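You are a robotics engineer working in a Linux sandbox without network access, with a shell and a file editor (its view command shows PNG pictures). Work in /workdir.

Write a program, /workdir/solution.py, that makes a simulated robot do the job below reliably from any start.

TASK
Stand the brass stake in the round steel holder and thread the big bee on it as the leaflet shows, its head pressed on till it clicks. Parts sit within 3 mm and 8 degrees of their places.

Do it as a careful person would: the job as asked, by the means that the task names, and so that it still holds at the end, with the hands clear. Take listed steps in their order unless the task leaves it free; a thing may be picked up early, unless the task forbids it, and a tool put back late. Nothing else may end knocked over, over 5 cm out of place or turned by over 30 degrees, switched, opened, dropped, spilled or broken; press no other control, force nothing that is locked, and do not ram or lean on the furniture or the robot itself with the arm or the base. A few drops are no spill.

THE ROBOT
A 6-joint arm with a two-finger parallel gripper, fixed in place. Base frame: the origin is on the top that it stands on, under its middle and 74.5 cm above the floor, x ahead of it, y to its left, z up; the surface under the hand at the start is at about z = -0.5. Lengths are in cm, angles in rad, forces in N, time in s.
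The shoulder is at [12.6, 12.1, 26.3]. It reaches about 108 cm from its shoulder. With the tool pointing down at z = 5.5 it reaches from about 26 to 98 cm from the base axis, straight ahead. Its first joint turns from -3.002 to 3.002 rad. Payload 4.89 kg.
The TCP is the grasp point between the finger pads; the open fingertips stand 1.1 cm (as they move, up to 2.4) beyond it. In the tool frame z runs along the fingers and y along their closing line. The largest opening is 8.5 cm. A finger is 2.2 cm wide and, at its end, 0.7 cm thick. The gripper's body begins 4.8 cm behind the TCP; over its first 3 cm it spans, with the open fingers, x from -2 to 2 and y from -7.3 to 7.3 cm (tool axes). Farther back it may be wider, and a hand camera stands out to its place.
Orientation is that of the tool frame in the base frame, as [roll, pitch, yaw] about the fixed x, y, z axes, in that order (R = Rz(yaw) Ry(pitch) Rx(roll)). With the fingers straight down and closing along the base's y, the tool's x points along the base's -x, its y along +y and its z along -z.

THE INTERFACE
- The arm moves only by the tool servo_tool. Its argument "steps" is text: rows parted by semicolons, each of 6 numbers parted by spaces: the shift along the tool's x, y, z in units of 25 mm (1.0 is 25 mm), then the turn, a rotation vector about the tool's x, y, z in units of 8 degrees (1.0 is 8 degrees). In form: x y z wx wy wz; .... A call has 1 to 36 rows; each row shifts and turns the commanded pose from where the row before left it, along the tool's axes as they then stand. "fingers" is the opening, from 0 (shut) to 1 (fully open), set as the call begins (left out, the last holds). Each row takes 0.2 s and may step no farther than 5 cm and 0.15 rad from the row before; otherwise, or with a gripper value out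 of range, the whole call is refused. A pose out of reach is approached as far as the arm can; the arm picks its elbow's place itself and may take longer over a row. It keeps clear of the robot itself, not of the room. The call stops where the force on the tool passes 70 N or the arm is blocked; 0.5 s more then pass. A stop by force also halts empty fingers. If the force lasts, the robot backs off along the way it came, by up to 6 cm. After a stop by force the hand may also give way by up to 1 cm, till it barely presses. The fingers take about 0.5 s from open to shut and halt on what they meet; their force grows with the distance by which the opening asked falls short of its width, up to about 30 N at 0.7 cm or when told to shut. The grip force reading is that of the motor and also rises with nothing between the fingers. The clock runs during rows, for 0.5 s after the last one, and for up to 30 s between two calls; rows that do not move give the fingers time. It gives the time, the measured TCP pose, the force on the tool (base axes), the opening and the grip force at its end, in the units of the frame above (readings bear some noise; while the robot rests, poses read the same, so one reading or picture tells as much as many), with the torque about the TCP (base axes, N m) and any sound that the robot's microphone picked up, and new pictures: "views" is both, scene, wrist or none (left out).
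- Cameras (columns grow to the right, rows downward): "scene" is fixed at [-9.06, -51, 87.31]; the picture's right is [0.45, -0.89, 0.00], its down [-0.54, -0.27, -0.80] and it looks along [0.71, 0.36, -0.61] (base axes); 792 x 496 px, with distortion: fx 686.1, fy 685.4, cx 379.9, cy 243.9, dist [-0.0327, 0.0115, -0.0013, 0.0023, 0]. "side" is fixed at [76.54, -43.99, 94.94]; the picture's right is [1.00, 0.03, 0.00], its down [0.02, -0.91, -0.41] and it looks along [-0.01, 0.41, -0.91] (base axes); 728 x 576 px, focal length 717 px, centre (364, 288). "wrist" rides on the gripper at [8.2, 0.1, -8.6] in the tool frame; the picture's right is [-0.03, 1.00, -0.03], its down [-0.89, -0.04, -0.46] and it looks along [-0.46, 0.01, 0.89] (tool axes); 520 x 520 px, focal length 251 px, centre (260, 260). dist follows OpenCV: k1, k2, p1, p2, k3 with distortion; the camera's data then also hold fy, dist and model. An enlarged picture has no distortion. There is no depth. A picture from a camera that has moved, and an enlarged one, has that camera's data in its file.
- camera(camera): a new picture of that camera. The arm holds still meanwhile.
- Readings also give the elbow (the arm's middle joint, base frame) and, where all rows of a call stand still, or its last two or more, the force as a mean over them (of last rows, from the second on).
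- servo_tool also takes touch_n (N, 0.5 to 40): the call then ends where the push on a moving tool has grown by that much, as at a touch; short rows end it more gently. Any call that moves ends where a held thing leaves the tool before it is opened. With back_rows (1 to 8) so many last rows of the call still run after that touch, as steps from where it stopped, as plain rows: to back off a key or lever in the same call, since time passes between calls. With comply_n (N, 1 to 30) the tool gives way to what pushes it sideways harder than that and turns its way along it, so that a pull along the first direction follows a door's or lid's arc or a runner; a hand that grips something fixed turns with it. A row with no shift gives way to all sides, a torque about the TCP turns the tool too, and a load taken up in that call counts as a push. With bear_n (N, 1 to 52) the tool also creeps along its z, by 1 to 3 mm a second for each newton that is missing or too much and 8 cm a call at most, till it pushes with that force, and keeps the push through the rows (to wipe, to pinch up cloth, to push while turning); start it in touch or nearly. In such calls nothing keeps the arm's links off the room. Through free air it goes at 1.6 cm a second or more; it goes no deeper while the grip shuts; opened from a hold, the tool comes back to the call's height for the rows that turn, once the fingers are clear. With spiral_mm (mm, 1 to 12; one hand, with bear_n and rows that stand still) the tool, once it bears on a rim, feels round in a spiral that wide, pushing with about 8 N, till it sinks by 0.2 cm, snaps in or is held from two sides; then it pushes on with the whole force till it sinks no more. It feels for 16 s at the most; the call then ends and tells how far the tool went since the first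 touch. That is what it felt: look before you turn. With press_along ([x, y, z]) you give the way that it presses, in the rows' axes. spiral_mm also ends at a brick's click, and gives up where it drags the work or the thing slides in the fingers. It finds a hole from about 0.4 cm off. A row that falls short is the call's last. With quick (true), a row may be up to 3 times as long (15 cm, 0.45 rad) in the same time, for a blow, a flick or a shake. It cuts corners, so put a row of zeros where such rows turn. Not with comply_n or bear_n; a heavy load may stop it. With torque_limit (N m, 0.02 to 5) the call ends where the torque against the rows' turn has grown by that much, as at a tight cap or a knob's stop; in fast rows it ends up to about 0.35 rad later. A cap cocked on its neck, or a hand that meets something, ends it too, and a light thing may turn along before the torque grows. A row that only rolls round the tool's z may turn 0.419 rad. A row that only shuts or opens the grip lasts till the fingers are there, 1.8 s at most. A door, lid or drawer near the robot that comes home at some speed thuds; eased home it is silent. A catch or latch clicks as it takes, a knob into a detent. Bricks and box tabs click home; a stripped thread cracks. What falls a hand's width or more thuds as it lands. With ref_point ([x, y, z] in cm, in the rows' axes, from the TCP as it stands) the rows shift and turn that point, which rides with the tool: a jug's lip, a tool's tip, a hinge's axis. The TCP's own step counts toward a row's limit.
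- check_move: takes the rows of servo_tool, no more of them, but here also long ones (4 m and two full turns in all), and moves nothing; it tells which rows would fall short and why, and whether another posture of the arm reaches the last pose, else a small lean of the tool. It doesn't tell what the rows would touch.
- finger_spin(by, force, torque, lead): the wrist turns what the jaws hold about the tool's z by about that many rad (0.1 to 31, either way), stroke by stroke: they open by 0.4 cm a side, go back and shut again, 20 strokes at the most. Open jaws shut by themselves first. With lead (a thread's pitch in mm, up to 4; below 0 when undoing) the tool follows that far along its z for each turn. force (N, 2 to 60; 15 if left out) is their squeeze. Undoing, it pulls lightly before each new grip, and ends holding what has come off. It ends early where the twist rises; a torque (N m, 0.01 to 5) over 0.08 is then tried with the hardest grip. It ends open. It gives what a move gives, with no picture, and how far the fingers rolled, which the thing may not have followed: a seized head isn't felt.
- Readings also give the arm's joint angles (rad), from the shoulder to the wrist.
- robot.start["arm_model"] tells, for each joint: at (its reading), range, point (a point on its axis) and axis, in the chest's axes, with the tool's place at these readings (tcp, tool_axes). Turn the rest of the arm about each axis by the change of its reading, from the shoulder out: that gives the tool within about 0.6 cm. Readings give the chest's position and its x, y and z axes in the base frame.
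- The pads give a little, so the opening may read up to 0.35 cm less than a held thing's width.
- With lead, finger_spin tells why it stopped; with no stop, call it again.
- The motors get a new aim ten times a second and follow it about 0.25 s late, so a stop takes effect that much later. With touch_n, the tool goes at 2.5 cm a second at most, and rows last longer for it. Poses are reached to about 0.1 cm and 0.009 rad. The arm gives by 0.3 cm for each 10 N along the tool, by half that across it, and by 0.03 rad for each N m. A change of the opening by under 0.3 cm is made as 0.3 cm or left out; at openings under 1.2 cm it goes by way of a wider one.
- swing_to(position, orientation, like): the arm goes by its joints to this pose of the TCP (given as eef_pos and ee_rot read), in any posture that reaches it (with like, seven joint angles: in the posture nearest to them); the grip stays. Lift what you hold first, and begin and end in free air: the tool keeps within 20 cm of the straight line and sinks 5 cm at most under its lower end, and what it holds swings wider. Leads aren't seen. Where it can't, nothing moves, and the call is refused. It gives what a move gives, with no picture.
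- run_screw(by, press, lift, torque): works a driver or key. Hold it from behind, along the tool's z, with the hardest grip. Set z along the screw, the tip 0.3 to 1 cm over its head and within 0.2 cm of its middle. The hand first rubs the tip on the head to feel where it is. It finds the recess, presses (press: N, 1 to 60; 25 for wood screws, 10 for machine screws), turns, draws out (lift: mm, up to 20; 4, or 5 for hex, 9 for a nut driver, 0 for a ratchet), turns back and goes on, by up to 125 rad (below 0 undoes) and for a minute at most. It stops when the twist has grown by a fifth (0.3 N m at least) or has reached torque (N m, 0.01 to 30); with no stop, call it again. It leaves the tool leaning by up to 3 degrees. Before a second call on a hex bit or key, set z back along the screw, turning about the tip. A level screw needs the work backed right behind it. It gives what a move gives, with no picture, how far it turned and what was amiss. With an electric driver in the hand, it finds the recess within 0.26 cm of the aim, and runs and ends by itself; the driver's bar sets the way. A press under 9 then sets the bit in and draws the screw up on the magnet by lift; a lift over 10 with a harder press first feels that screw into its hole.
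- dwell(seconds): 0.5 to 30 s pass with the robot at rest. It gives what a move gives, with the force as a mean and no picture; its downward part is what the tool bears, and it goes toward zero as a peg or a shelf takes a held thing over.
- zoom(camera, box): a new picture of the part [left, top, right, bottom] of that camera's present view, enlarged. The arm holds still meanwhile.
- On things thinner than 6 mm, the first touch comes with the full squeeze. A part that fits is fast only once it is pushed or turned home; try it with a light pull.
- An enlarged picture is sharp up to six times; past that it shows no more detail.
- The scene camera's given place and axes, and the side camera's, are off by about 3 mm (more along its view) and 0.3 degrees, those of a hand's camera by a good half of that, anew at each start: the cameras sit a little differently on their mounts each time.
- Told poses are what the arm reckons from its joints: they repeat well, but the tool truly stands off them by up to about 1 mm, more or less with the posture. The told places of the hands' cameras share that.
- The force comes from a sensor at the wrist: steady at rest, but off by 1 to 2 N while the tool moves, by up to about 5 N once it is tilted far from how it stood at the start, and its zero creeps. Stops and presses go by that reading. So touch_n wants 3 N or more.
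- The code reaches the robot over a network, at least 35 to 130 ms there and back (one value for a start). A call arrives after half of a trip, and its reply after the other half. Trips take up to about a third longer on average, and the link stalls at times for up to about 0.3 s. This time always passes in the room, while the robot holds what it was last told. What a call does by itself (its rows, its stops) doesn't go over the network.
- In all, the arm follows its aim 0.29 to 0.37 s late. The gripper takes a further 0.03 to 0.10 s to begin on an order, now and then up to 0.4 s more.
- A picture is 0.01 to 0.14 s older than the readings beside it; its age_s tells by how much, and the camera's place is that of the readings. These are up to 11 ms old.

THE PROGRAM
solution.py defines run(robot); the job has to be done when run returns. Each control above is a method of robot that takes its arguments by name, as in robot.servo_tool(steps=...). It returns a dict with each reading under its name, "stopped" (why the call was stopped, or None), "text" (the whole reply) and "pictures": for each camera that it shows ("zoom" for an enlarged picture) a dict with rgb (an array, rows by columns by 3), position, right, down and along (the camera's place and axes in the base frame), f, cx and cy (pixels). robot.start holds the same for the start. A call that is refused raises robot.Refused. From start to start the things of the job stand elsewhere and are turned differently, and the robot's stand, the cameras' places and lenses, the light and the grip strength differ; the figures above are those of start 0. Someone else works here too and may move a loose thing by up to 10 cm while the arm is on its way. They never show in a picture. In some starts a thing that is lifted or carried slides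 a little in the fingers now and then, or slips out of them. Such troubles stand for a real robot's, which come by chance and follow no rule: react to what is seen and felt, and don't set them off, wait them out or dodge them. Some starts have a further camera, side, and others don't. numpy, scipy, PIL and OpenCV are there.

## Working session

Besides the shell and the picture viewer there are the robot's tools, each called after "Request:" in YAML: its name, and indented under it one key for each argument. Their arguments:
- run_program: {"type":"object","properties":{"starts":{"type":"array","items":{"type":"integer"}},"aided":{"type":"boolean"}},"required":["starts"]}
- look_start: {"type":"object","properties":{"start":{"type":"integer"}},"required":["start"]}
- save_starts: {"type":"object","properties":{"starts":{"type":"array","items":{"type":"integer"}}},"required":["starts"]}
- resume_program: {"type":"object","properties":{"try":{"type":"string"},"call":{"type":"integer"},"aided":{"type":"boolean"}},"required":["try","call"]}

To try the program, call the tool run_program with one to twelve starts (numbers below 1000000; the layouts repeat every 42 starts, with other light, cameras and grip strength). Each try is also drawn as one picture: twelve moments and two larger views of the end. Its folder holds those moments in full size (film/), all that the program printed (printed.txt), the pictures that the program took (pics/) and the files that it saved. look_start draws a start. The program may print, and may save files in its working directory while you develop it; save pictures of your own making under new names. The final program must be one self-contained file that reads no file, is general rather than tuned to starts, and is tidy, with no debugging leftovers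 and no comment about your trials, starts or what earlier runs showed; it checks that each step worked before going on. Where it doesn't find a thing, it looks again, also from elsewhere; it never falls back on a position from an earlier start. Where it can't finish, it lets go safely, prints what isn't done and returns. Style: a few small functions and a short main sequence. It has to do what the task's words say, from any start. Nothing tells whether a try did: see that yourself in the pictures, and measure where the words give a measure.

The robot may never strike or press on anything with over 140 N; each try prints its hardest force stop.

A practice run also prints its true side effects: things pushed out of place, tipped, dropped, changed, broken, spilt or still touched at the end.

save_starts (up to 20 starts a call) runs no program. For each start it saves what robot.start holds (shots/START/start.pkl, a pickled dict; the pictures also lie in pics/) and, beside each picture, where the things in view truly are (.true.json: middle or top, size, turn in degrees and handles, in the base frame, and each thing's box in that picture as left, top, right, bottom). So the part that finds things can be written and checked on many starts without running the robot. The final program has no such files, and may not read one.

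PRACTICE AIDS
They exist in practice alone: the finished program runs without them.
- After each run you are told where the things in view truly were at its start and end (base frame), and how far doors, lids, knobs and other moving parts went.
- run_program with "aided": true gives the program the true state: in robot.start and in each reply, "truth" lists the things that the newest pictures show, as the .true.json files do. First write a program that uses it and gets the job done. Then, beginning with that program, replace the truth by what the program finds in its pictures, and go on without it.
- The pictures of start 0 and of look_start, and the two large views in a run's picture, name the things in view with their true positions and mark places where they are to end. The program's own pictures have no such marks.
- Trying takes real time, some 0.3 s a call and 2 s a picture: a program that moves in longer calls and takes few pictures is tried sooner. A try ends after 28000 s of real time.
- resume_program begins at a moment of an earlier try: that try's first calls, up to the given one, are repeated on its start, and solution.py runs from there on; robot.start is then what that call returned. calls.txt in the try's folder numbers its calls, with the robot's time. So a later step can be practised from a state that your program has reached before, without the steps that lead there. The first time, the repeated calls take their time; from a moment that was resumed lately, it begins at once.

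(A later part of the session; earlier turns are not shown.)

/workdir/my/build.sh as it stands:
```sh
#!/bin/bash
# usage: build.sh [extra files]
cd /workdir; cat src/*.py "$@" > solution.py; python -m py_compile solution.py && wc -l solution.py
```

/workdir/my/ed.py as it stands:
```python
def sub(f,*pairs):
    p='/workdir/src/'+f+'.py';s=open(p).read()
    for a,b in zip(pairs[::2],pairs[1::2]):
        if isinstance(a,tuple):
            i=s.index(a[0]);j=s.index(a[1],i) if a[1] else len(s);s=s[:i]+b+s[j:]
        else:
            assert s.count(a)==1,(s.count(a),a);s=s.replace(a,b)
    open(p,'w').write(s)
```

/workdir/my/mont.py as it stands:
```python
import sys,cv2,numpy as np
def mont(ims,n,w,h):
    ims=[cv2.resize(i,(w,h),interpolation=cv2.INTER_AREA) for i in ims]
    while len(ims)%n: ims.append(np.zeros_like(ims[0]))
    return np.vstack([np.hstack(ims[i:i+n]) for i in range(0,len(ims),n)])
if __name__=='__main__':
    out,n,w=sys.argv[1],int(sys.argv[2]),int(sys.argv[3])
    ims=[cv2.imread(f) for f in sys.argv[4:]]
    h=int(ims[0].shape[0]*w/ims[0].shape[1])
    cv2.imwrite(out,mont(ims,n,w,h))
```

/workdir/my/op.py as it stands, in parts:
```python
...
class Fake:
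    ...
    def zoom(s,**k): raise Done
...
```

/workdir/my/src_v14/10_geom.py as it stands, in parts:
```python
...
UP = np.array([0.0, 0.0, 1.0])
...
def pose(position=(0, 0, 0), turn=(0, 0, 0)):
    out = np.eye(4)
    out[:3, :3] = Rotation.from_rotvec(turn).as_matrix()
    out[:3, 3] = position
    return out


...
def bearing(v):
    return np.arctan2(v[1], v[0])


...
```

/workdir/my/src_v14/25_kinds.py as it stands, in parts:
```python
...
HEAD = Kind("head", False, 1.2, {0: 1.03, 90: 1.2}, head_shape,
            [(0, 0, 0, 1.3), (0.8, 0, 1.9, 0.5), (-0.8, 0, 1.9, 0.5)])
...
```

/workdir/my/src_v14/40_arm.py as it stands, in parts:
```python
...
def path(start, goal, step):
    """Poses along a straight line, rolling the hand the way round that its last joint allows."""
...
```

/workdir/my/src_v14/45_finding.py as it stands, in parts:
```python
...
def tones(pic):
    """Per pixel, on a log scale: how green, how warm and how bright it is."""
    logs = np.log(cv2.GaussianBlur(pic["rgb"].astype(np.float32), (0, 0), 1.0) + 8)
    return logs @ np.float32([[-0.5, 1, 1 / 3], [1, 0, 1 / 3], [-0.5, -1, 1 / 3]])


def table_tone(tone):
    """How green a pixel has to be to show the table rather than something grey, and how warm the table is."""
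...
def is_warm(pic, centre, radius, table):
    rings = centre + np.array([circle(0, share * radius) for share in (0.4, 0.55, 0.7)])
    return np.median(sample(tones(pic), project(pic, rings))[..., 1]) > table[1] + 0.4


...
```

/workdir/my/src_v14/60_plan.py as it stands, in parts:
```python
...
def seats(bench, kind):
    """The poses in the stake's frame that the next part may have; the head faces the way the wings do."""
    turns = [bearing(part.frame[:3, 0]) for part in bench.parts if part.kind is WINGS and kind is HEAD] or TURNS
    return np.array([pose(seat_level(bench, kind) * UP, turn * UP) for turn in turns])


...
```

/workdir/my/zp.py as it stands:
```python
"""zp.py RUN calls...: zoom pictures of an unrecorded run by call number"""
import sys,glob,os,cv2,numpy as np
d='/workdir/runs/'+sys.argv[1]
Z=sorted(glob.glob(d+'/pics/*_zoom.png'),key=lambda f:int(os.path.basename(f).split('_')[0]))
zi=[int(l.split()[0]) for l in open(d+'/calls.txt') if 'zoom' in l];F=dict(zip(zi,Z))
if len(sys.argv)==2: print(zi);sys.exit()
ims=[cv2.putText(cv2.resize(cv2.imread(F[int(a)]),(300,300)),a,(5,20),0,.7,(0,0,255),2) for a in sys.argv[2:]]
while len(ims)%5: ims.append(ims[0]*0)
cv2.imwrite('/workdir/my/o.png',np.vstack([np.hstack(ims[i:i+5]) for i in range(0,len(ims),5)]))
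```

View /workdir/runs/060_start8431/film.png

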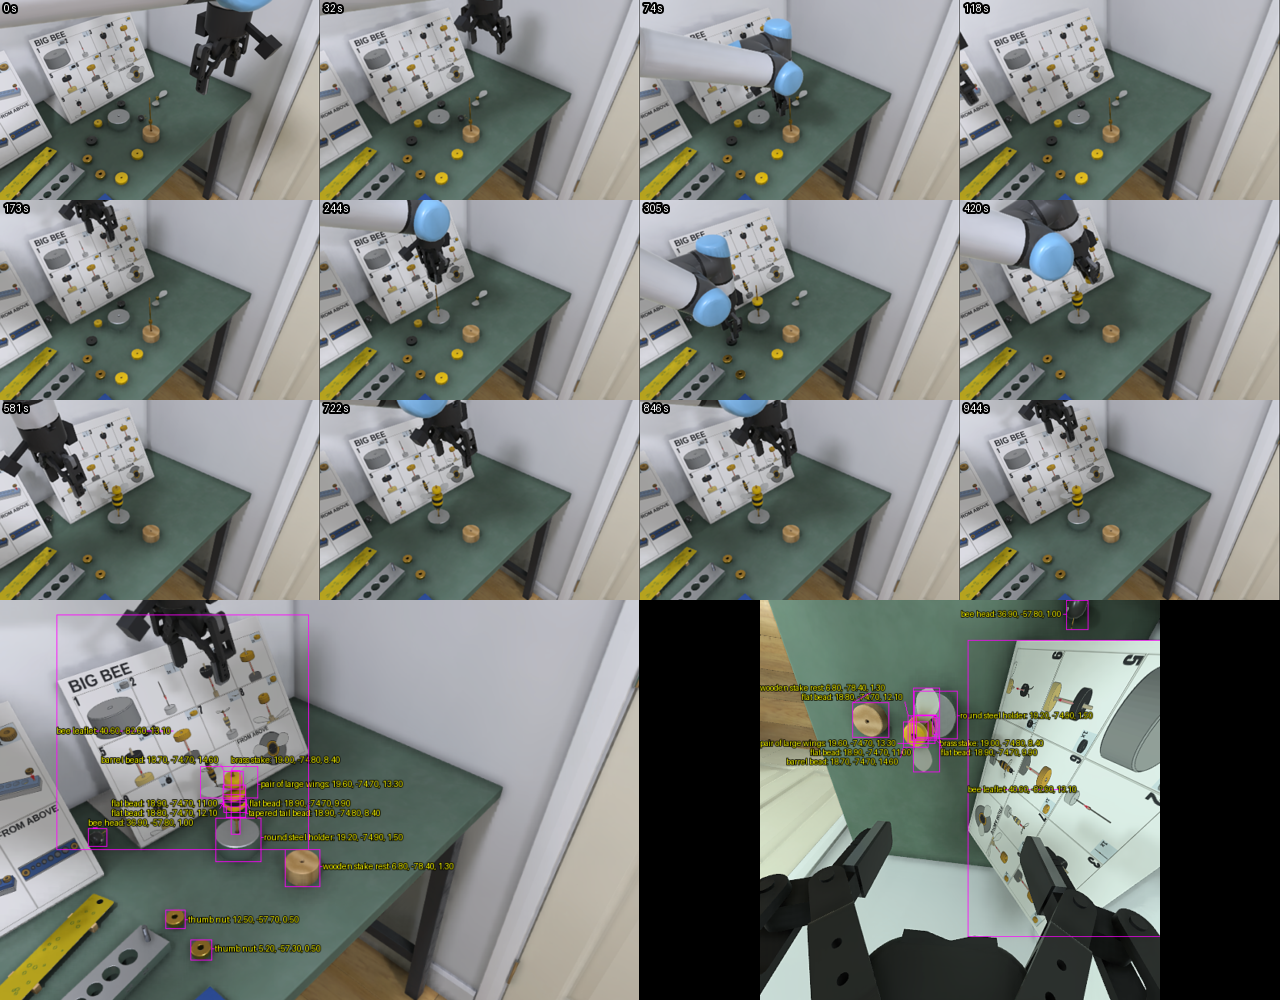

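```bash
cd /workdir/my; python zp.py 060_start8426 | tr -d ' ' | tail -c 620; echo; python zp.py 060_start8431 | tr -d ' ' | head -c 200; tail -45 ../runs/060_start8426/calls.txt | awk '{printf "%s:%s%s ",$1,$2,substr($4,1,1)}'
```

```text
[8,9,10,11,12,13,14,15,16,17,20,21,22,23,24,25,28,29,30,31,34,41,47,54,57,63,71,75,77,82,83,85,86,87,93,95,98,105,107,108,114,116,120,127,129,130,136,138,141,148,150,151,157,159,162,169,171,172,178,180,184,191,193,194,200,202,206,210,211,212,213,214,215,216,217,218,219,220,221,222,223,224,225,226,227,228,229,230,231,234,235,236,239,240,241,242,245,246,247,250,257,259,260,266,268,272,279,281,282,298,300,319,321,340,342,361,363,365,367,371,373,375,377,381,382,383,384,385,386,387,388,389,390,391,394,395,396,399,400,401,404,407,414,416,417,435,437,456,458]

[8,9,10,11,12,13,14,15,16,17,18,19,22,23,24,25,26,27,30,31,32,33,36,43,49,57,67,68,69,70,71,72,73,74,75,76,77,78,79,80,81,82,83,84,85,88,89,90,91,92,93,94,95,96,99,100,101,104,108,110,115,116,118,119,415:679.0s 416:679.1z 417:679.5z 418:681.2s 419:682.5s 420:683.6s 421:684.7s 422:685.8s 423:686.9s 424:688.0s 425:689.0s 426:690.1s 427:691.2s 428:692.3s 429:693.4s 430:694.5s 431:695.5s 432:696.8s 433:697.9s 434:699.2s 435:699.3z 436:700.8s 437:700.8z 438:703.2s 439:706.9s 440:708.8s 441:710.1s 442:711.1s 443:712.2s 444:713.2s 445:714.3s 446:715.4s 447:716.5s 448:717.6s 449:718.7s 450:719.7s 451:720.8s 452:721.9s 453:723.6s 454:724.7s 455:726.0s 456:726.0z 457:727.5s 458:727.6z 459:729.6s 
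```

```bash
cd /workdir/my; python zp.py 060_start8426 282 298 300 319 340 407 417 435 437 456; sed -n 283,297p ../runs/060_start8426/calls.txt | awk '{printf "%s:%s%s ",$1,$2,substr($4,1,1)}'
```

```text
283:508.3s 284:509.6s 285:510.7s 286:511.8s 287:512.9s 288:514.0s 289:515.1s 290:516.1s 291:517.2s 292:518.3s 293:519.5s 294:520.5s 295:522.2s 296:523.3s 297:524.6s 
```

View /workdir/my/o.png

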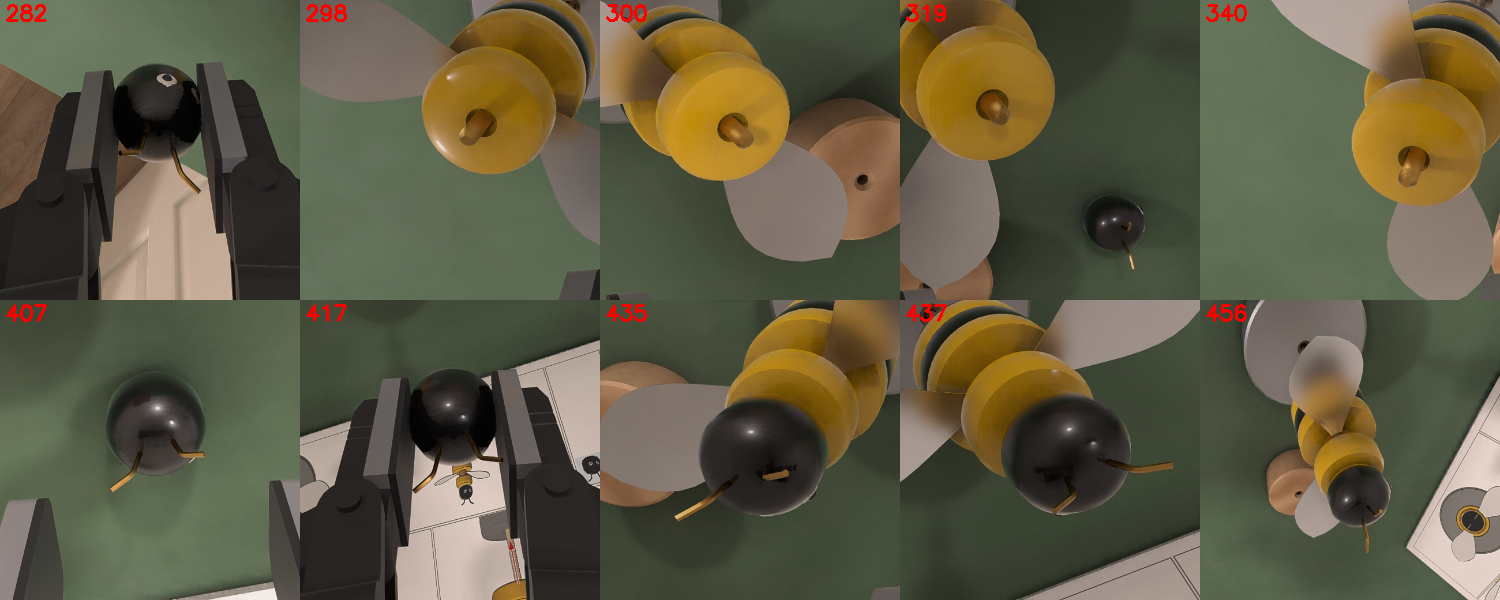

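```bash
cd /workdir; cat > solution.py <<'E'
def run(robot):
    s=robot.start
    print(s['eef_pos'],s['ee_rot'],s['wrist_force'],s['grip_width'],s.get('heard'),s['stopped'])
    r=robot.zoom(camera='wrist',box=[190,260,330,400])
    for t in r['truth']:
        if t['name'] in('bee head','brass stake','barrel bead','pair of large wings'): print(t['name'],t['centre'],t['yaw'],t['tilt'])
E
```

```text
(no output)
```

Request:
resume_program:
  try: "060_start8426"
  call: 284
  aided: true

```text
start 8426: the program ran to its end; ended at 510 s after 1 calls; force stops 0; side effects: bb head is still touched; picture: runs/061_start8426/film.png
truly, at the start (base frame, cm): round steel holder middle [78.6, -2.3, 1.6], turned -11.0 degrees; brass stake middle [91.1, -3.6, 8.5], turned 42.0 degrees; tapered tail bead middle [75.1, -12.5, 0.9], turned 61.0 degrees; flat bead middle [101.2, 4.4, 0.5], turned -9.0 degrees; flat bead middle [70.0, 4.0, 0.5], turned -98.0 degrees; flat bead middle [63.8, -10.7, 0.5], turned -78.0 degrees; pair of large wings middle [90.3, -16.8, 0.5], turned 83.0 degrees; barrel bead middle [77.0, 10.4, 0.7], turned -160.0 degrees; bee head middle [80.3, -15.7, 1.1], turned -21.0 degrees; guide plate middle [44.2, -12.3, 0.6], turned -13.0 degrees; round punch middle [25.9, -8.2, 2.9], turned -9.0 degrees; round punch middle [26.6, -3.6, 2.9], turned -9.0 degrees; thumb nut middle [62.1, -2.3, 0.6], turned 47.0 degrees; cutter die middle [45.2, 2.8, 2.4], turned -9.0 degrees
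truly, at the end (base frame, cm): round steel holder middle [78.6, -2.3, 1.6], turned -11.0 degrees; brass stake middle [78.9, -2.3, 8.5], turned 39.0 degrees; tapered tail bead middle [78.9, -2.4, 8.5], turned 70.0 degrees; flat bead middle [79.0, -2.3, 10.0], turned 112.0 degrees; flat bead middle [79.0, -2.3, 11.1], turned -99.0 degrees; flat bead middle [79.1, -2.3, 12.2], turned -68.0 degrees; pair of large wings middle [79.0, -3.1, 13.4], turned 170.0 degrees; barrel bead middle [79.2, -2.3, 14.7], turned -151.0 degrees; bee head middle [79.3, -2.4, 18.0], turned 170.0 degrees; wooden stake rest middle [91.0, -3.6, 1.4], turned -18.0 degrees; thumb nut middle [64.1, 2.7, 0.6], turned 40.0 degrees; thumb nut middle [62.1, -2.3, 0.6], turned 47.0 degrees; bee leaflet middle [86.2, 21.9, 13.2], turned -11.0 degrees; cutter die middle [45.2, 2.8, 2.4], turned -9.0 degrees; can strip middle [47.5, 12.1, 1.1], turned -3.0 degrees; strip rest middle [47.5, 12.1, 0.5], turned -3.0 degrees
[79.31, -2.3, 19.1] [-3.126, -0.053, 2.084] [-0.4, 0.2, 1.4] 2.39 None stopped in row 2: the force on the tool changed by as much as was asked; the commanded pose now lies on the row's line, as far along as the tool got
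brass stake [78.9, -2.3, 8.5] 39.0 2
pair of large wings [79.0, -3.1, 13.4] 170.0 2
barrel bead [79.2, -2.3, 14.7] -151.0 2
bee head [79.3, -2.4, 18.0] 170.0 3
```

Request:
resume_program:
  try: "060_start8426"
  call: 292
  aided: true

```text
start 8426: the program ran to its end; ended at 518 s after 1 calls; force stops 0; side effects: bb head is still touched; picture: runs/062_start8426/film.png
truly, at the start (base frame, cm): round steel holder middle [78.6, -2.3, 1.6], turned -11.0 degrees; brass stake middle [91.1, -3.6, 8.5], turned 42.0 degrees; tapered tail bead middle [75.1, -12.5, 0.9], turned 61.0 degrees; flat bead middle [101.2, 4.4, 0.5], turned -9.0 degrees; flat bead middle [70.0, 4.0, 0.5], turned -98.0 degrees; flat bead middle [63.8, -10.7, 0.5], turned -78.0 degrees; pair of large wings middle [90.3, -16.8, 0.5], turned 83.0 degrees; barrel bead middle [77.0, 10.4, 0.7], turned -160.0 degrees; bee head middle [80.3, -15.7, 1.1], turned -21.0 degrees; guide plate middle [44.2, -12.3, 0.6], turned -13.0 degrees; round punch middle [25.9, -8.2, 2.9], turned -9.0 degrees; round punch middle [26.6, -3.6, 2.9], turned -9.0 degrees; thumb nut middle [62.1, -2.3, 0.6], turned 47.0 degrees; cutter die middle [45.2, 2.8, 2.4], turned -9.0 degrees
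truly, at the end (base frame, cm): round steel holder middle [78.6, -2.3, 1.6], turned -11.0 degrees; brass stake middle [78.8, -2.3, 8.5], turned 40.0 degrees; tapered tail bead middle [78.8, -2.3, 8.5], turned 71.0 degrees; flat bead middle [78.9, -2.2, 10.0], turned 114.0 degrees; flat bead middle [78.9, -2.3, 11.1], turned -98.0 degrees; flat bead middle [79.0, -2.2, 12.2], turned -67.0 degrees; pair of large wings middle [78.9, -3.1, 13.4], turned 171.0 degrees; barrel bead middle [79.1, -2.2, 14.6], turned -150.0 degrees; bee head middle [79.2, -2.4, 17.7], turned 175.0 degrees; wooden stake rest middle [91.0, -3.6, 1.4], turned -18.0 degrees; thumb nut middle [64.1, 2.7, 0.6], turned 40.0 degrees; thumb nut middle [62.1, -2.3, 0.6], turned 47.0 degrees; bee leaflet middle [86.2, 21.9, 13.2], turned -11.0 degrees; cutter die middle [45.2, 2.8, 2.4], turned -9.0 degrees; can strip middle [47.5, 12.1, 1.1], turned -3.0 degrees; strip rest middle [47.5, 12.1, 0.5], turned -3.0 degrees
[79.15, -2.25, 18.56] [-3.121, -0.056, 2.089] [0.6, 0.1, 13.7] 2.36 None None
brass stake [78.8, -2.3, 8.5] 40.0 2
pair of large wings [78.9, -3.1, 13.4] 171.0 2
barrel bead [79.1, -2.2, 14.6] -150.0 2
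bee head [79.2, -2.4, 17.7] 175.0 6
```

```bash
cd /workdir; my/build.sh
```

```text
1401 solution.py
```

```bash
cd /workdir/my; cat > e.py <<'E'
from ed import sub
sub('70_steps','if quality < 0.3 or abs(seen[2, 3] - guess[2, 3]) > 0.9:','if quality < 0.3 or abs(seen[2, 3] - guess[2, 3]) > 0.9 or is_warm(pics[0], seen[:3, 3], HEAD.radius, bench.tone):')
E
python e.py; cat > probe.py <<'E'
def run(robot):
    s=robot.start
    print(s.get('eef_pos'),s.get('ee_rot'),s.get('wrist_force'),s.get('heard'))
E
cp probe.py ../solution.py; python zp.py 060_start8426 279 281 414 416 458
```

```text
(no output)
```

Request:
resume_program:
  try: "060_start8426"
  call: 436
  aided: true

```text
start 8426: the program ran to its end; ended at 701 s after 0 calls; force stops 0; side effects: none; picture: runs/063_start8426/film.png
truly, at the start (base frame, cm): round steel holder middle [78.6, -2.3, 1.6], turned -11.0 degrees; brass stake middle [91.1, -3.6, 8.5], turned 42.0 degrees; tapered tail bead middle [75.1, -12.5, 0.9], turned 61.0 degrees; flat bead middle [101.2, 4.4, 0.5], turned -9.0 degrees; flat bead middle [70.0, 4.0, 0.5], turned -98.0 degrees; flat bead middle [63.8, -10.7, 0.5], turned -78.0 degrees; pair of large wings middle [90.3, -16.8, 0.5], turned 83.0 degrees; barrel bead middle [77.0, 10.4, 0.7], turned -160.0 degrees; bee head middle [80.3, -15.7, 1.1], turned -21.0 degrees; guide plate middle [44.2, -12.3, 0.6], turned -13.0 degrees; round punch middle [25.9, -8.2, 2.9], turned -9.0 degrees; round punch middle [26.6, -3.6, 2.9], turned -9.0 degrees; thumb nut middle [62.1, -2.3, 0.6], turned 47.0 degrees; cutter die middle [45.2, 2.8, 2.4], turned -9.0 degrees
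truly, at the end (base frame, cm): round steel holder middle [78.6, -2.3, 1.6], turned -11.0 degrees; brass stake middle [78.7, -2.1, 8.5], turned 44.0 degrees; tapered tail bead middle [78.7, -2.2, 8.5], turned 75.0 degrees; flat bead middle [78.7, -2.1, 10.0], turned 120.0 degrees; flat bead middle [78.7, -2.1, 11.1], turned -92.0 degrees; flat bead middle [78.8, -2.1, 12.2], turned -60.0 degrees; pair of large wings middle [78.7, -2.8, 13.4], turned 176.0 degrees; barrel bead middle [78.8, -2.0, 14.7], turned -146.0 degrees; bee head middle [78.8, -1.9, 17.7], turned 167.0 degrees; wooden stake rest middle [91.0, -3.6, 1.4], turned -18.0 degrees; bee leaflet middle [86.2, 21.9, 13.2], turned -11.0 degrees; thumb nut middle [64.1, 2.7, 0.6], turned 40.0 degrees; thumb nut middle [62.1, -2.3, 0.6], turned 47.0 degrees
[84.84, -2.91, 22.61] [3.122, -0.025, -2.096] [0.0, 0.0, -1.1] None
```

```bash
cd /workdir; my/build.sh
```

```text
1401 solution.py
```

View /workdir/my/o.png

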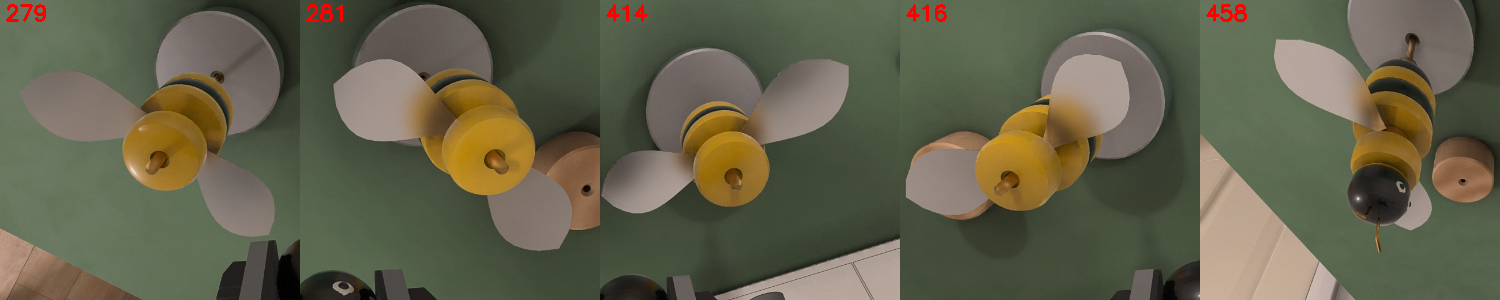

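```bash
cd /workdir/my; cat > e.py <<'E'
from ed import sub
sub('70_steps','"""How well a part shows on the stake; measures which way the wings point."""','"""How well a part shows on the stake. The stake\'s frame is turned along with the wings, and so are the seats."""',
'part.frame = pose(part.frame[:3, 3], bearing((inv(stake.frame) @ seen)[:3, 0]) * UP)','stake.frame = stake.frame @ pose(turn=bearing((inv(frame) @ seen)[:3, 0]) * UP)')
E
python e.py; cd ..; cp -r src my/src_v15; my/build.sh; awk 'length>120' solution.py; cd my; cat > t4.py <<'E'
from dev import *
d='/workdir/runs/060_start8426'
Z=sorted(glob.glob(d+'/pics/*_zoom.png'),key=lambda f:int(os.path.basename(f).split('_')[0]))
F=dict(zip([int(l.split()[0]) for l in open(d+'/calls.txt') if 'zoom' in l],Z))
P=lambda i:dict(rgb=cv2.imread(F[i])[...,::-1].copy())
tone=table_tone(tones(P(404)));print('limit',tone[1]+.4)
for i,(x,y) in {298:(188,110),319:(85,90),340:(217,142),435:(162,456),437:(166,452-300)}.items():
    T=tones(P(i));k=len(T)/300;y%=300
    print(i,np.median(T[int((y-35)*k):int((y+35)*k),int((x-35)*k):int((x+35)*k),1]).round(2))
E
python t4.py
```

```text
1401 solution.py
limit 0.5107039
298 1.58
319 1.58
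340 1.47
435 0.15
437 0.14
```

Request:
run_program:
  starts: [8433,8434,8435,8436,8437,8438,8439,8440,8441]
  aided: false

```text
start 8433: the program ran to its end; ended at 615 s after 338 calls; force stops 0; side effects: none; picture: runs/064_start8433/film.png
truly, at the start (base frame, cm): round steel holder middle [18.7, -75.6, 1.3], turned -79.0 degrees; brass stake middle [21.9, -91.3, 8.2], turned -71.0 degrees; tapered tail bead middle [5.5, -72.2, 0.6], turned -135.0 degrees; flat bead middle [17.2, -66.1, 0.1], turned -58.0 degrees; flat bead middle [5.8, -83.4, 0.1], turned -169.0 degrees; flat bead middle [22.6, -100.2, 0.1], turned 17.0 degrees; pair of large wings middle [-2.2, -65.9, 0.2], turned 61.0 degrees; barrel bead middle [25.3, -63.9, 0.4], turned -93.0 degrees; bee head middle [1.0, -86.6, 0.8], turned -25.0 degrees; cutter leaflet middle [36.1, -36.3, 12.8], turned -84.0 degrees; round punch middle [15.9, -28.4, 2.6], turned -83.0 degrees; can strip middle [21.9, -44.1, 0.8], turned -83.0 degrees; strip rest middle [21.9, -44.1, 0.2], turned -83.0 degrees; round punch middle [11.4, -29.0, 2.6], turned -83.0 degrees; round punch middle [6.8, -29.5, 2.6], turned -83.0 degrees; cutter die middle [10.1, -45.1, 2.1], turned -86.0 degrees
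truly, at the end (base frame, cm): round steel holder middle [18.7, -75.6, 1.3], turned -79.0 degrees; brass stake middle [18.5, -75.8, 8.2], turned -72.0 degrees; tapered tail bead middle [18.5, -75.8, 8.2], turned 171.0 degrees; flat bead middle [18.4, -75.9, 11.9], turned -58.0 degrees; flat bead middle [18.5, -75.9, 10.8], turned -160.0 degrees; flat bead middle [18.5, -75.9, 9.7], turned -141.0 degrees; pair of large wings middle [19.2, -76.0, 13.1], turned -92.0 degrees; barrel bead middle [18.4, -76.0, 14.3], turned -106.0 degrees; bee head middle [18.4, -76.1, 16.8], turned -92.0 degrees; bee leaflet middle [38.4, -87.6, 12.8], turned -92.0 degrees; wooden stake rest middle [21.8, -91.4, 1.1], turned -73.0 degrees; thumb nut middle [18.7, -60.9, 0.3], turned 4.0 degrees; thumb nut middle [8.8, -62.8, 0.3], turned 5.0 degrees
Setback: the tail bead is no longer where it was seen.

start 8434: the program ran to its end; ended at 510 s after 291 calls; force stops 0; side effects: none; picture: runs/064_start8434/film.png
truly, at the start (base frame, cm): round steel holder middle [13.6, -90.3, 1.4], turned -45.0 degrees; brass stake middle [22.7, -75.2, 8.3], turned -43.0 degrees; tapered tail bead middle [14.1, -70.6, 0.7], turned 52.0 degrees; flat bead middle [30.3, -49.9, 0.3], turned 79.0 degrees; flat bead middle [33.4, -75.3, 0.3], turned 100.0 degrees; flat bead middle [24.1, -62.2, 0.3], turned -147.0 degrees; pair of large wings middle [7.6, -63.4, 0.3], turned -175.0 degrees; barrel bead middle [27.9, -69.2, 0.5], turned 124.0 degrees; bee head middle [16.1, -78.3, 0.9], turned -1.0 degrees; thumb nut middle [9.3, -57.9, 0.4], turned 7.0 degrees; guide plate middle [0.7, -43.5, 0.4], turned -85.0 degrees; thumb nut middle [16.7, -56.5, 0.4], turned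 -8.0 degrees; cutter die middle [12.8, -36.9, 2.2], turned -76.0 degrees; round punch middle [-3.3, -23.9, 2.7], turned -76.0 degrees; round punch middle [1.1, -22.8, 2.7], turned -76.0 degrees; wooden stake rest middle [22.8, -75.1, 1.2], turned -87.0 degrees
truly, at the end (base frame, cm): round steel holder middle [13.6, -90.3, 1.4], turned -45.0 degrees; brass stake middle [13.7, -90.4, 8.3], turned -44.0 degrees; tapered tail bead middle [13.8, -90.4, 8.3], turned -1.0 degrees; flat bead middle [13.8, -90.4, 9.8], turned 17.0 degrees; flat bead middle [13.9, -90.4, 10.9], turned -30.0 degrees; flat bead middle [13.8, -90.5, 12.0], turned 93.0 degrees; pair of large wings middle [13.4, -91.1, 13.2], turned 149.0 degrees; barrel bead middle [13.9, -90.5, 14.5], turned -7.0 degrees; bee head middle [14.0, -90.5, 17.0], turned 148.0 degrees; wooden stake rest middle [22.8, -75.1, 1.2], turned -87.0 degrees; thumb nut middle [9.3, -57.9, 0.4], turned 7.0 degrees; thumb nut middle [16.7, -56.5, 0.4], turned -8.0 degrees
Setback: the tail bead is no longer where it was seen.

start 8435: the program ran to its end; ended at 368 s after 232 calls; force stops 0; side effects: none; picture: runs/064_start8435/film.png
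truly, at the start (base frame, cm): round steel holder middle [22.5, -63.1, 0.8], turned -65.0 degrees; brass stake middle [23.9, -74.8, 7.7], turned 7.0 degrees; tapered tail bead middle [32.4, -81.5, 0.1], turned 171.0 degrees; flat bead middle [13.3, -72.0, -0.3], turned -43.0 degrees; flat bead middle [13.2, -57.7, -0.3], turned -2.0 degrees; flat bead middle [16.5, -85.7, -0.3], turned 161.0 degrees; pair of large wings middle [27.5, -93.1, -0.2], turned -130.0 degrees; barrel bead middle [4.9, -54.6, -0.1], turned -175.0 degrees; bee head middle [9.2, -67.0, 0.3], turned 169.0 degrees
truly, at the end (base frame, cm): round steel holder middle [22.5, -63.1, 0.8], turned -65.0 degrees; brass stake middle [22.7, -63.0, 7.7], turned 8.0 degrees; tapered tail bead middle [22.8, -62.9, 7.7], turned 165.0 degrees; flat bead middle [22.9, -62.9, 11.4], turned -23.0 degrees; flat bead middle [22.8, -62.9, 10.4], turned 20.0 degrees; flat bead middle [22.8, -63.0, 9.3], turned 163.0 degrees; pair of large wings middle [22.1, -62.9, 12.7], turned 91.0 degrees; barrel bead middle [23.0, -62.9, 13.9], turned -144.0 degrees; bee head middle [23.0, -62.9, 16.4], turned 90.0 degrees; wooden stake rest middle [24.0, -74.7, 0.6], turned -54.0 degrees; thumb nut middle [16.2, -51.0, -0.2], turned -36.0 degrees; thumb nut middle [25.2, -49.5, -0.2], turned -33.0 degrees; bee leaflet middle [48.0, -66.2, 12.4], turned -80.0 degrees; can strip middle [22.8, -33.6, 0.4], turned -78.0 degrees; cutter die middle [13.7, -33.6, 1.6], turned -80.0 degrees; strip rest middle [22.8, -33.6, -0.3], turned -78.0 degrees

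start 8436: the program ran to its end; ended at 482 s after 287 calls; force stops 0; side effects: none; picture: runs/064_start8436/film.png
truly, at the start (base frame, cm): round steel holder middle [68.2, 19.4, 1.2], turned -1.0 degrees; brass stake middle [76.9, 26.0, 8.1], turned -5.0 degrees; tapered tail bead middle [61.8, 7.8, 0.5], turned 64.0 degrees; flat bead middle [82.9, 23.9, 0.0], turned 97.0 degrees; flat bead middle [69.6, 5.7, 0.0], turned 131.0 degrees; flat bead middle [62.5, 28.2, 0.0], turned -174.0 degrees; pair of large wings middle [85.4, 17.6, 0.1], turned -11.0 degrees; barrel bead middle [58.7, 16.9, 0.3], turned -145.0 degrees; bee head middle [78.7, 9.8, 0.6], turned -154.0 degrees; thumb nut middle [49.8, 7.7, 0.2], turned 131.0 degrees; guide plate middle [35.0, 4.7, 0.2], turned 13.0 degrees; round punch middle [19.2, -3.0, 2.5], turned 8.0 degrees; cutter die middle [33.1, 15.6, 2.0], turned 2.0 degrees; thumb nut middle [50.4, 21.9, 0.2], turned 48.0 degrees
truly, at the end (base frame, cm): round steel holder middle [68.2, 19.4, 1.2], turned -1.0 degrees; brass stake middle [68.3, 19.6, 8.0], turned -15.0 degrees; tapered tail bead middle [68.3, 19.6, 8.0], turned 138.0 degrees; flat bead middle [68.4, 19.7, 11.8], turned 147.0 degrees; flat bead middle [68.4, 19.7, 10.7], turned 151.0 degrees; flat bead middle [68.4, 19.7, 9.6], turned -177.0 degrees; pair of large wings middle [68.3, 20.6, 12.9], turned 10.0 degrees; barrel bead middle [68.4, 19.8, 14.2], turned -46.0 degrees; bee head middle [68.5, 19.9, 16.7], turned 11.0 degrees; wooden stake rest middle [76.9, 25.8, 1.0], turned -5.0 degrees; bee leaflet middle [67.5, 44.3, 12.7], turned 10.0 degrees; thumb nut middle [50.4, 21.9, 0.2], turned 48.0 degrees; thumb nut middle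 [49.8, 7.7, 0.2], turned 131.0 degrees
Setback: the fingers missed the tail bead.

start 8437: the program ran to its end; ended at 610 s after 367 calls; force stops 0; side effects: none; picture: runs/064_start8437/film.png
truly, at the start (base frame, cm): round steel holder middle [73.1, 6.2, 0.8], turned -41.0 degrees; brass stake middle [84.3, -1.4, 7.7], turned -29.0 degrees; tapered tail bead middle [92.9, 6.6, 0.1], turned 90.0 degrees; flat bead middle [58.5, -6.5, -0.3], turned -25.0 degrees; flat bead middle [85.4, 6.9, -0.3], turned -152.0 degrees; flat bead middle [57.8, 10.3, -0.3], turned -154.0 degrees; pair of large wings middle [53.8, -14.4, -0.3], turned -167.0 degrees; barrel bead middle [70.2, -10.8, -0.1], turned 17.0 degrees; bee head middle [64.1, -11.1, 0.3], turned -132.0 degrees; thumb nut middle [51.6, -9.0, -0.2], turned 94.0 degrees; guide plate middle [35.7, -11.7, -0.2], turned -4.0 degrees
truly, at the end (base frame, cm): round steel holder middle [73.1, 6.2, 0.8], turned -41.0 degrees; brass stake middle [73.0, 6.0, 7.7], turned -31.0 degrees; tapered tail bead middle [73.0, 6.0, 7.7], turned 78.0 degrees; flat bead middle [72.9, 5.9, 11.4], turned -18.0 degrees; flat bead middle [72.9, 5.9, 10.3], turned 156.0 degrees; flat bead middle [73.0, 6.0, 9.2], turned -165.0 degrees; pair of large wings middle [72.7, 5.1, 12.6], turned 169.0 degrees; barrel bead middle [72.9, 5.8, 13.9], turned 25.0 degrees; bee head middle [72.9, 5.7, 16.4], turned 170.0 degrees; bee leaflet middle [77.1, 24.0, 12.4], turned -5.0 degrees; wooden stake rest middle [84.3, -1.5, 0.6], turned -29.0 degrees; thumb nut middle [54.5, 1.0, -0.2], turned 51.0 degrees; thumb nut middle [51.6, -9.0, -0.2], turned 94.0 degrees
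Setback: the fingers missed the black flat bead.

start 8438: the program ran to its end; ended at 497 s after 296 calls; force stops 0; side effects: none; picture: runs/064_start8438/film.png
truly, at the start (base frame, cm): round steel holder middle [-1.7, 66.7, 0.8], turned -91.0 degrees; brass stake middle [-3.0, 85.6, 7.7], turned 116.0 degrees; tapered tail bead middle [18.3, 64.5, 0.1], turned -77.0 degrees; flat bead middle [9.9, 60.4, -0.4], turned -78.0 degrees; flat bead middle [7.7, 82.8, -0.4], turned -113.0 degrees; flat bead middle [-6.3, 57.1, -0.4], turned -13.0 degrees; pair of large wings middle [6.5, 73.3, -0.3], turned 76.0 degrees; barrel bead middle [-4.1, 73.5, -0.1], turned 45.0 degrees; bee head middle [17.7, 72.2, 0.3], turned 150.0 degrees; bee leaflet middle [-20.2, 77.5, 12.3], turned 80.0 degrees; thumb nut middle [0.9, 50.4, -0.2], turned -153.0 degrees; can strip middle [-11.2, 36.3, 0.3], turned 81.0 degrees; strip rest middle [-11.2, 36.3, -0.3], turned 81.0 degrees; thumb nut middle [8.4, 46.7, -0.2], turned -170.0 degrees; wooden stake rest middle [-2.9, 85.7, 0.6], turned 116.0 degrees; cutter leaflet middle [-28.9, 31.9, 12.3], turned 81.0 degrees
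truly, at the end (base frame, cm): round steel holder middle [-1.7, 66.7, 0.8], turned -91.0 degrees; brass stake middle [-1.8, 66.9, 7.7], turned 105.0 degrees; tapered tail bead middle [-1.7, 66.9, 7.7], turned -68.0 degrees; flat bead middle [-1.7, 66.9, 9.2], turned -68.0 degrees; flat bead middle [-1.8, 67.0, 10.3], turned -114.0 degrees; flat bead middle [-1.8, 67.0, 11.4], turned -23.0 degrees; pair of large wings middle [-2.6, 67.2, 12.6], turned 79.0 degrees; barrel bead middle [-1.8, 67.1, 13.8], turned -166.0 degrees; bee head middle [-1.9, 67.1, 16.3], turned 80.0 degrees; bee leaflet middle [-20.2, 77.5, 12.3], turned 80.0 degrees; thumb nut middle [0.9, 50.4, -0.2], turned -153.0 degrees; wooden stake rest middle [-2.9, 85.7, 0.6], turned 116.0 degrees; thumb nut middle [8.4, 46.7, -0.2], turned -170.0 degrees
Setback: the head is no longer where it was seen.

start 8439: the program ran to its end; ended at 584 s after 344 calls; force stops 0; side effects: none; picture: runs/064_start8439/film.png
truly, at the start (base frame, cm): round steel holder middle [66.8, 17.8, 1.3], turned 61.0 degrees; brass stake middle [88.0, 23.8, 8.2], turned 41.0 degrees; tapered tail bead middle [68.6, 28.5, 0.6], turned 76.0 degrees; flat bead middle [79.1, 23.6, 0.2], turned -45.0 degrees; flat bead middle [73.0, 5.6, 0.2], turned 63.0 degrees; flat bead middle [96.0, 16.1, 0.2], turned 115.0 degrees; pair of large wings middle [81.0, 15.1, 0.3], turned -11.0 degrees; barrel bead middle [59.4, 3.9, 0.4], turned 129.0 degrees; bee head middle [89.1, 8.3, 0.8], turned 38.0 degrees; guide plate middle [40.1, -1.0, 0.3], turned 15.0 degrees; thumb nut middle [53.5, 7.0, 0.3], turned 108.0 degrees
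truly, at the end (base frame, cm): round steel holder middle [66.8, 17.8, 1.3], turned 61.0 degrees; brass stake middle [67.0, 17.8, 8.2], turned 29.0 degrees; tapered tail bead middle [67.0, 17.8, 8.2], turned 58.0 degrees; flat bead middle [67.1, 17.9, 9.8], turned -58.0 degrees; flat bead middle [67.1, 17.9, 10.8], turned 73.0 degrees; flat bead middle [67.2, 17.9, 11.9], turned -147.0 degrees; pair of large wings middle [67.2, 18.7, 13.1], turned -1.0 degrees; barrel bead middle [67.3, 17.9, 14.4], turned 149.0 degrees; bee head middle [67.3, 17.9, 16.9], turned -1.0 degrees; bee leaflet middle [78.6, 43.2, 12.9], turned 4.0 degrees; wooden stake rest middle [88.2, 23.8, 1.1], turned 7.0 degrees; thumb nut middle [55.8, 15.6, 0.3], turned 116.0 degrees; thumb nut middle [53.5, 7.0, 0.3], turned 108.0 degrees; cutter die middle [40.9, 15.7, 2.1], turned 5.0 degrees
Setback: the head is no longer where it was seen.
Setback: no grasp suits the head.

start 8440: the program ran to its end; ended at 386 s after 236 calls; force stops 0; side effects: none; picture: runs/064_start8440/film.png
truly, at the start (base frame, cm): round steel holder middle [71.0, 13.1, 1.5], turned -170.0 degrees; brass stake middle [84.9, 15.9, 8.4], turned -23.0 degrees; tapered tail bead middle [71.9, -4.7, 0.8], turned -169.0 degrees; flat bead middle [80.7, -7.6, 0.3], turned -177.0 degrees; flat bead middle [95.5, 8.9, 0.3], turned -174.0 degrees; flat bead middle [54.1, 16.8, 0.3], turned 28.0 degrees; pair of large wings middle [73.6, 2.5, 0.4], turned -1.0 degrees; barrel bead middle [87.1, 8.5, 0.6], turned 86.0 degrees; bee head middle [63.3, 0.7, 1.0], turned 126.0 degrees; thumb nut middle [55.2, 5.2, 0.5], turned 133.0 degrees; thumb nut middle [56.4, -5.0, 0.5], turned 76.0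 degrees; cutter die middle [39.8, 4.5, 2.3], turned 3.0 degrees; guide plate middle [40.7, -5.0, 0.5], turned 12.0 degrees; can strip middle [39.0, 15.7, 1.0], turned 7.0 degrees; strip rest middle [39.0, 15.7, 0.4], turned 7.0 degrees; round punch middle [23.5, 0.2, 2.8], turned 3.0 degrees
truly, at the end (base frame, cm): round steel holder middle [71.0, 13.1, 1.5], turned -170.0 degrees; brass stake middle [71.2, 13.0, 8.4], turned -23.0 degrees; tapered tail bead middle [71.2, 13.1, 8.4], turned -145.0 degrees; flat bead middle [71.4, 13.0, 12.1], turned -157.0 degrees; flat bead middle [71.3, 13.0, 11.0], turned -173.0 degrees; flat bead middle [71.2, 13.0, 9.9], turned 18.0 degrees; pair of large wings middle [71.4, 13.8, 13.3], turned 1.0 degrees; barrel bead middle [71.4, 13.0, 14.5], turned 97.0 degrees; bee head middle [71.5, 12.9, 17.0], turned 0.0 degrees; wooden stake rest middle [84.9, 15.8, 1.3], turned -23.0 degrees; bee leaflet middle [83.2, 31.6, 13.0], turned 6.0 degrees; thumb nut middle [55.2, 5.2, 0.5], turned 133.0 degrees; thumb nut middle [56.4, -5.0, 0.5], turned 76.0 degrees

start 8441: the program ran to its end; ended at 475 s after 285 calls; force stops 0; side effects: none; picture: runs/064_start8441/film.png
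truly, at the start (base frame, cm): round steel holder middle [100.5, -16.7, 0.8], turned -147.0 degrees; brass stake middle [88.3, -11.4, 7.7], turned -2.0 degrees; tapered tail bead middle [90.7, -5.7, 0.1], turned 1.0 degrees; flat bead middle [79.7, -3.3, -0.4], turned 60.0 degrees; flat bead middle [61.7, -22.5, -0.4], turned 124.0 degrees; flat bead middle [69.1, -16.6, -0.4], turned -170.0 degrees; pair of large wings middle [66.5, -5.4, -0.3], turned -66.0 degrees; barrel bead middle [78.1, -14.0, -0.1], turned -35.0 degrees; bee head middle [75.2, -24.6, 0.3], turned 170.0 degrees; cutter leaflet middle [39.3, 22.3, 12.3], turned -11.0 degrees; can strip middle [41.7, 3.0, 0.3], turned -16.0 degrees; strip rest middle [41.7, 3.0, -0.3], turned -16.0 degrees; round punch middle [26.8, 8.1, 2.1], turned -11.0 degrees; round punch middle [25.9, 3.6, 2.1], turned -11.0 degrees; thumb nut middle [57.7, 0.4, -0.2], turned 54.0 degrees; cutter die middle [42.2, -5.6, 1.6], turned -14.0 degrees
truly, at the end (base frame, cm): round steel holder middle [100.5, -16.7, 0.8], turned -147.0 degrees; brass stake middle [100.5, -17.0, 7.7], turned -13.0 degrees; tapered tail bead middle [100.5, -17.0, 7.7], turned 84.0 degrees; flat bead middle [100.5, -17.1, 9.2], turned -160.0 degrees; flat bead middle [100.4, -17.1, 10.3], turned -67.0 degrees; flat bead middle [100.4, -17.1, 11.4], turned 37.0 degrees; pair of large wings middle [99.9, -17.8, 12.5], turned 140.0 degrees; barrel bead middle [100.4, -17.2, 13.8], turned 125.0 degrees; bee head middle [100.4, -17.3, 16.3], turned 140.0 degrees; wooden stake rest middle [88.0, -11.5, 0.6], turned 33.0 degrees; bee leaflet middle [87.6, 12.0, 12.3], turned -15.0 degrees
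Setback: the yellow flat bead is no longer where it was seen.
```

```bash
cd /workdir && wc -l solution.py && diff -rq src my/src_v15; cat src/*.py | diff -q - solution.py; grep -n "print(\|open(\|pickle\|truth" solution.py
```

```text
1401 solution.py
1356:    print(f"Setback: {trouble}.")
1399:        print(f"Not done: {reason}. Not in place: {', '.join(kind.name for kind in to_do)}.")
```

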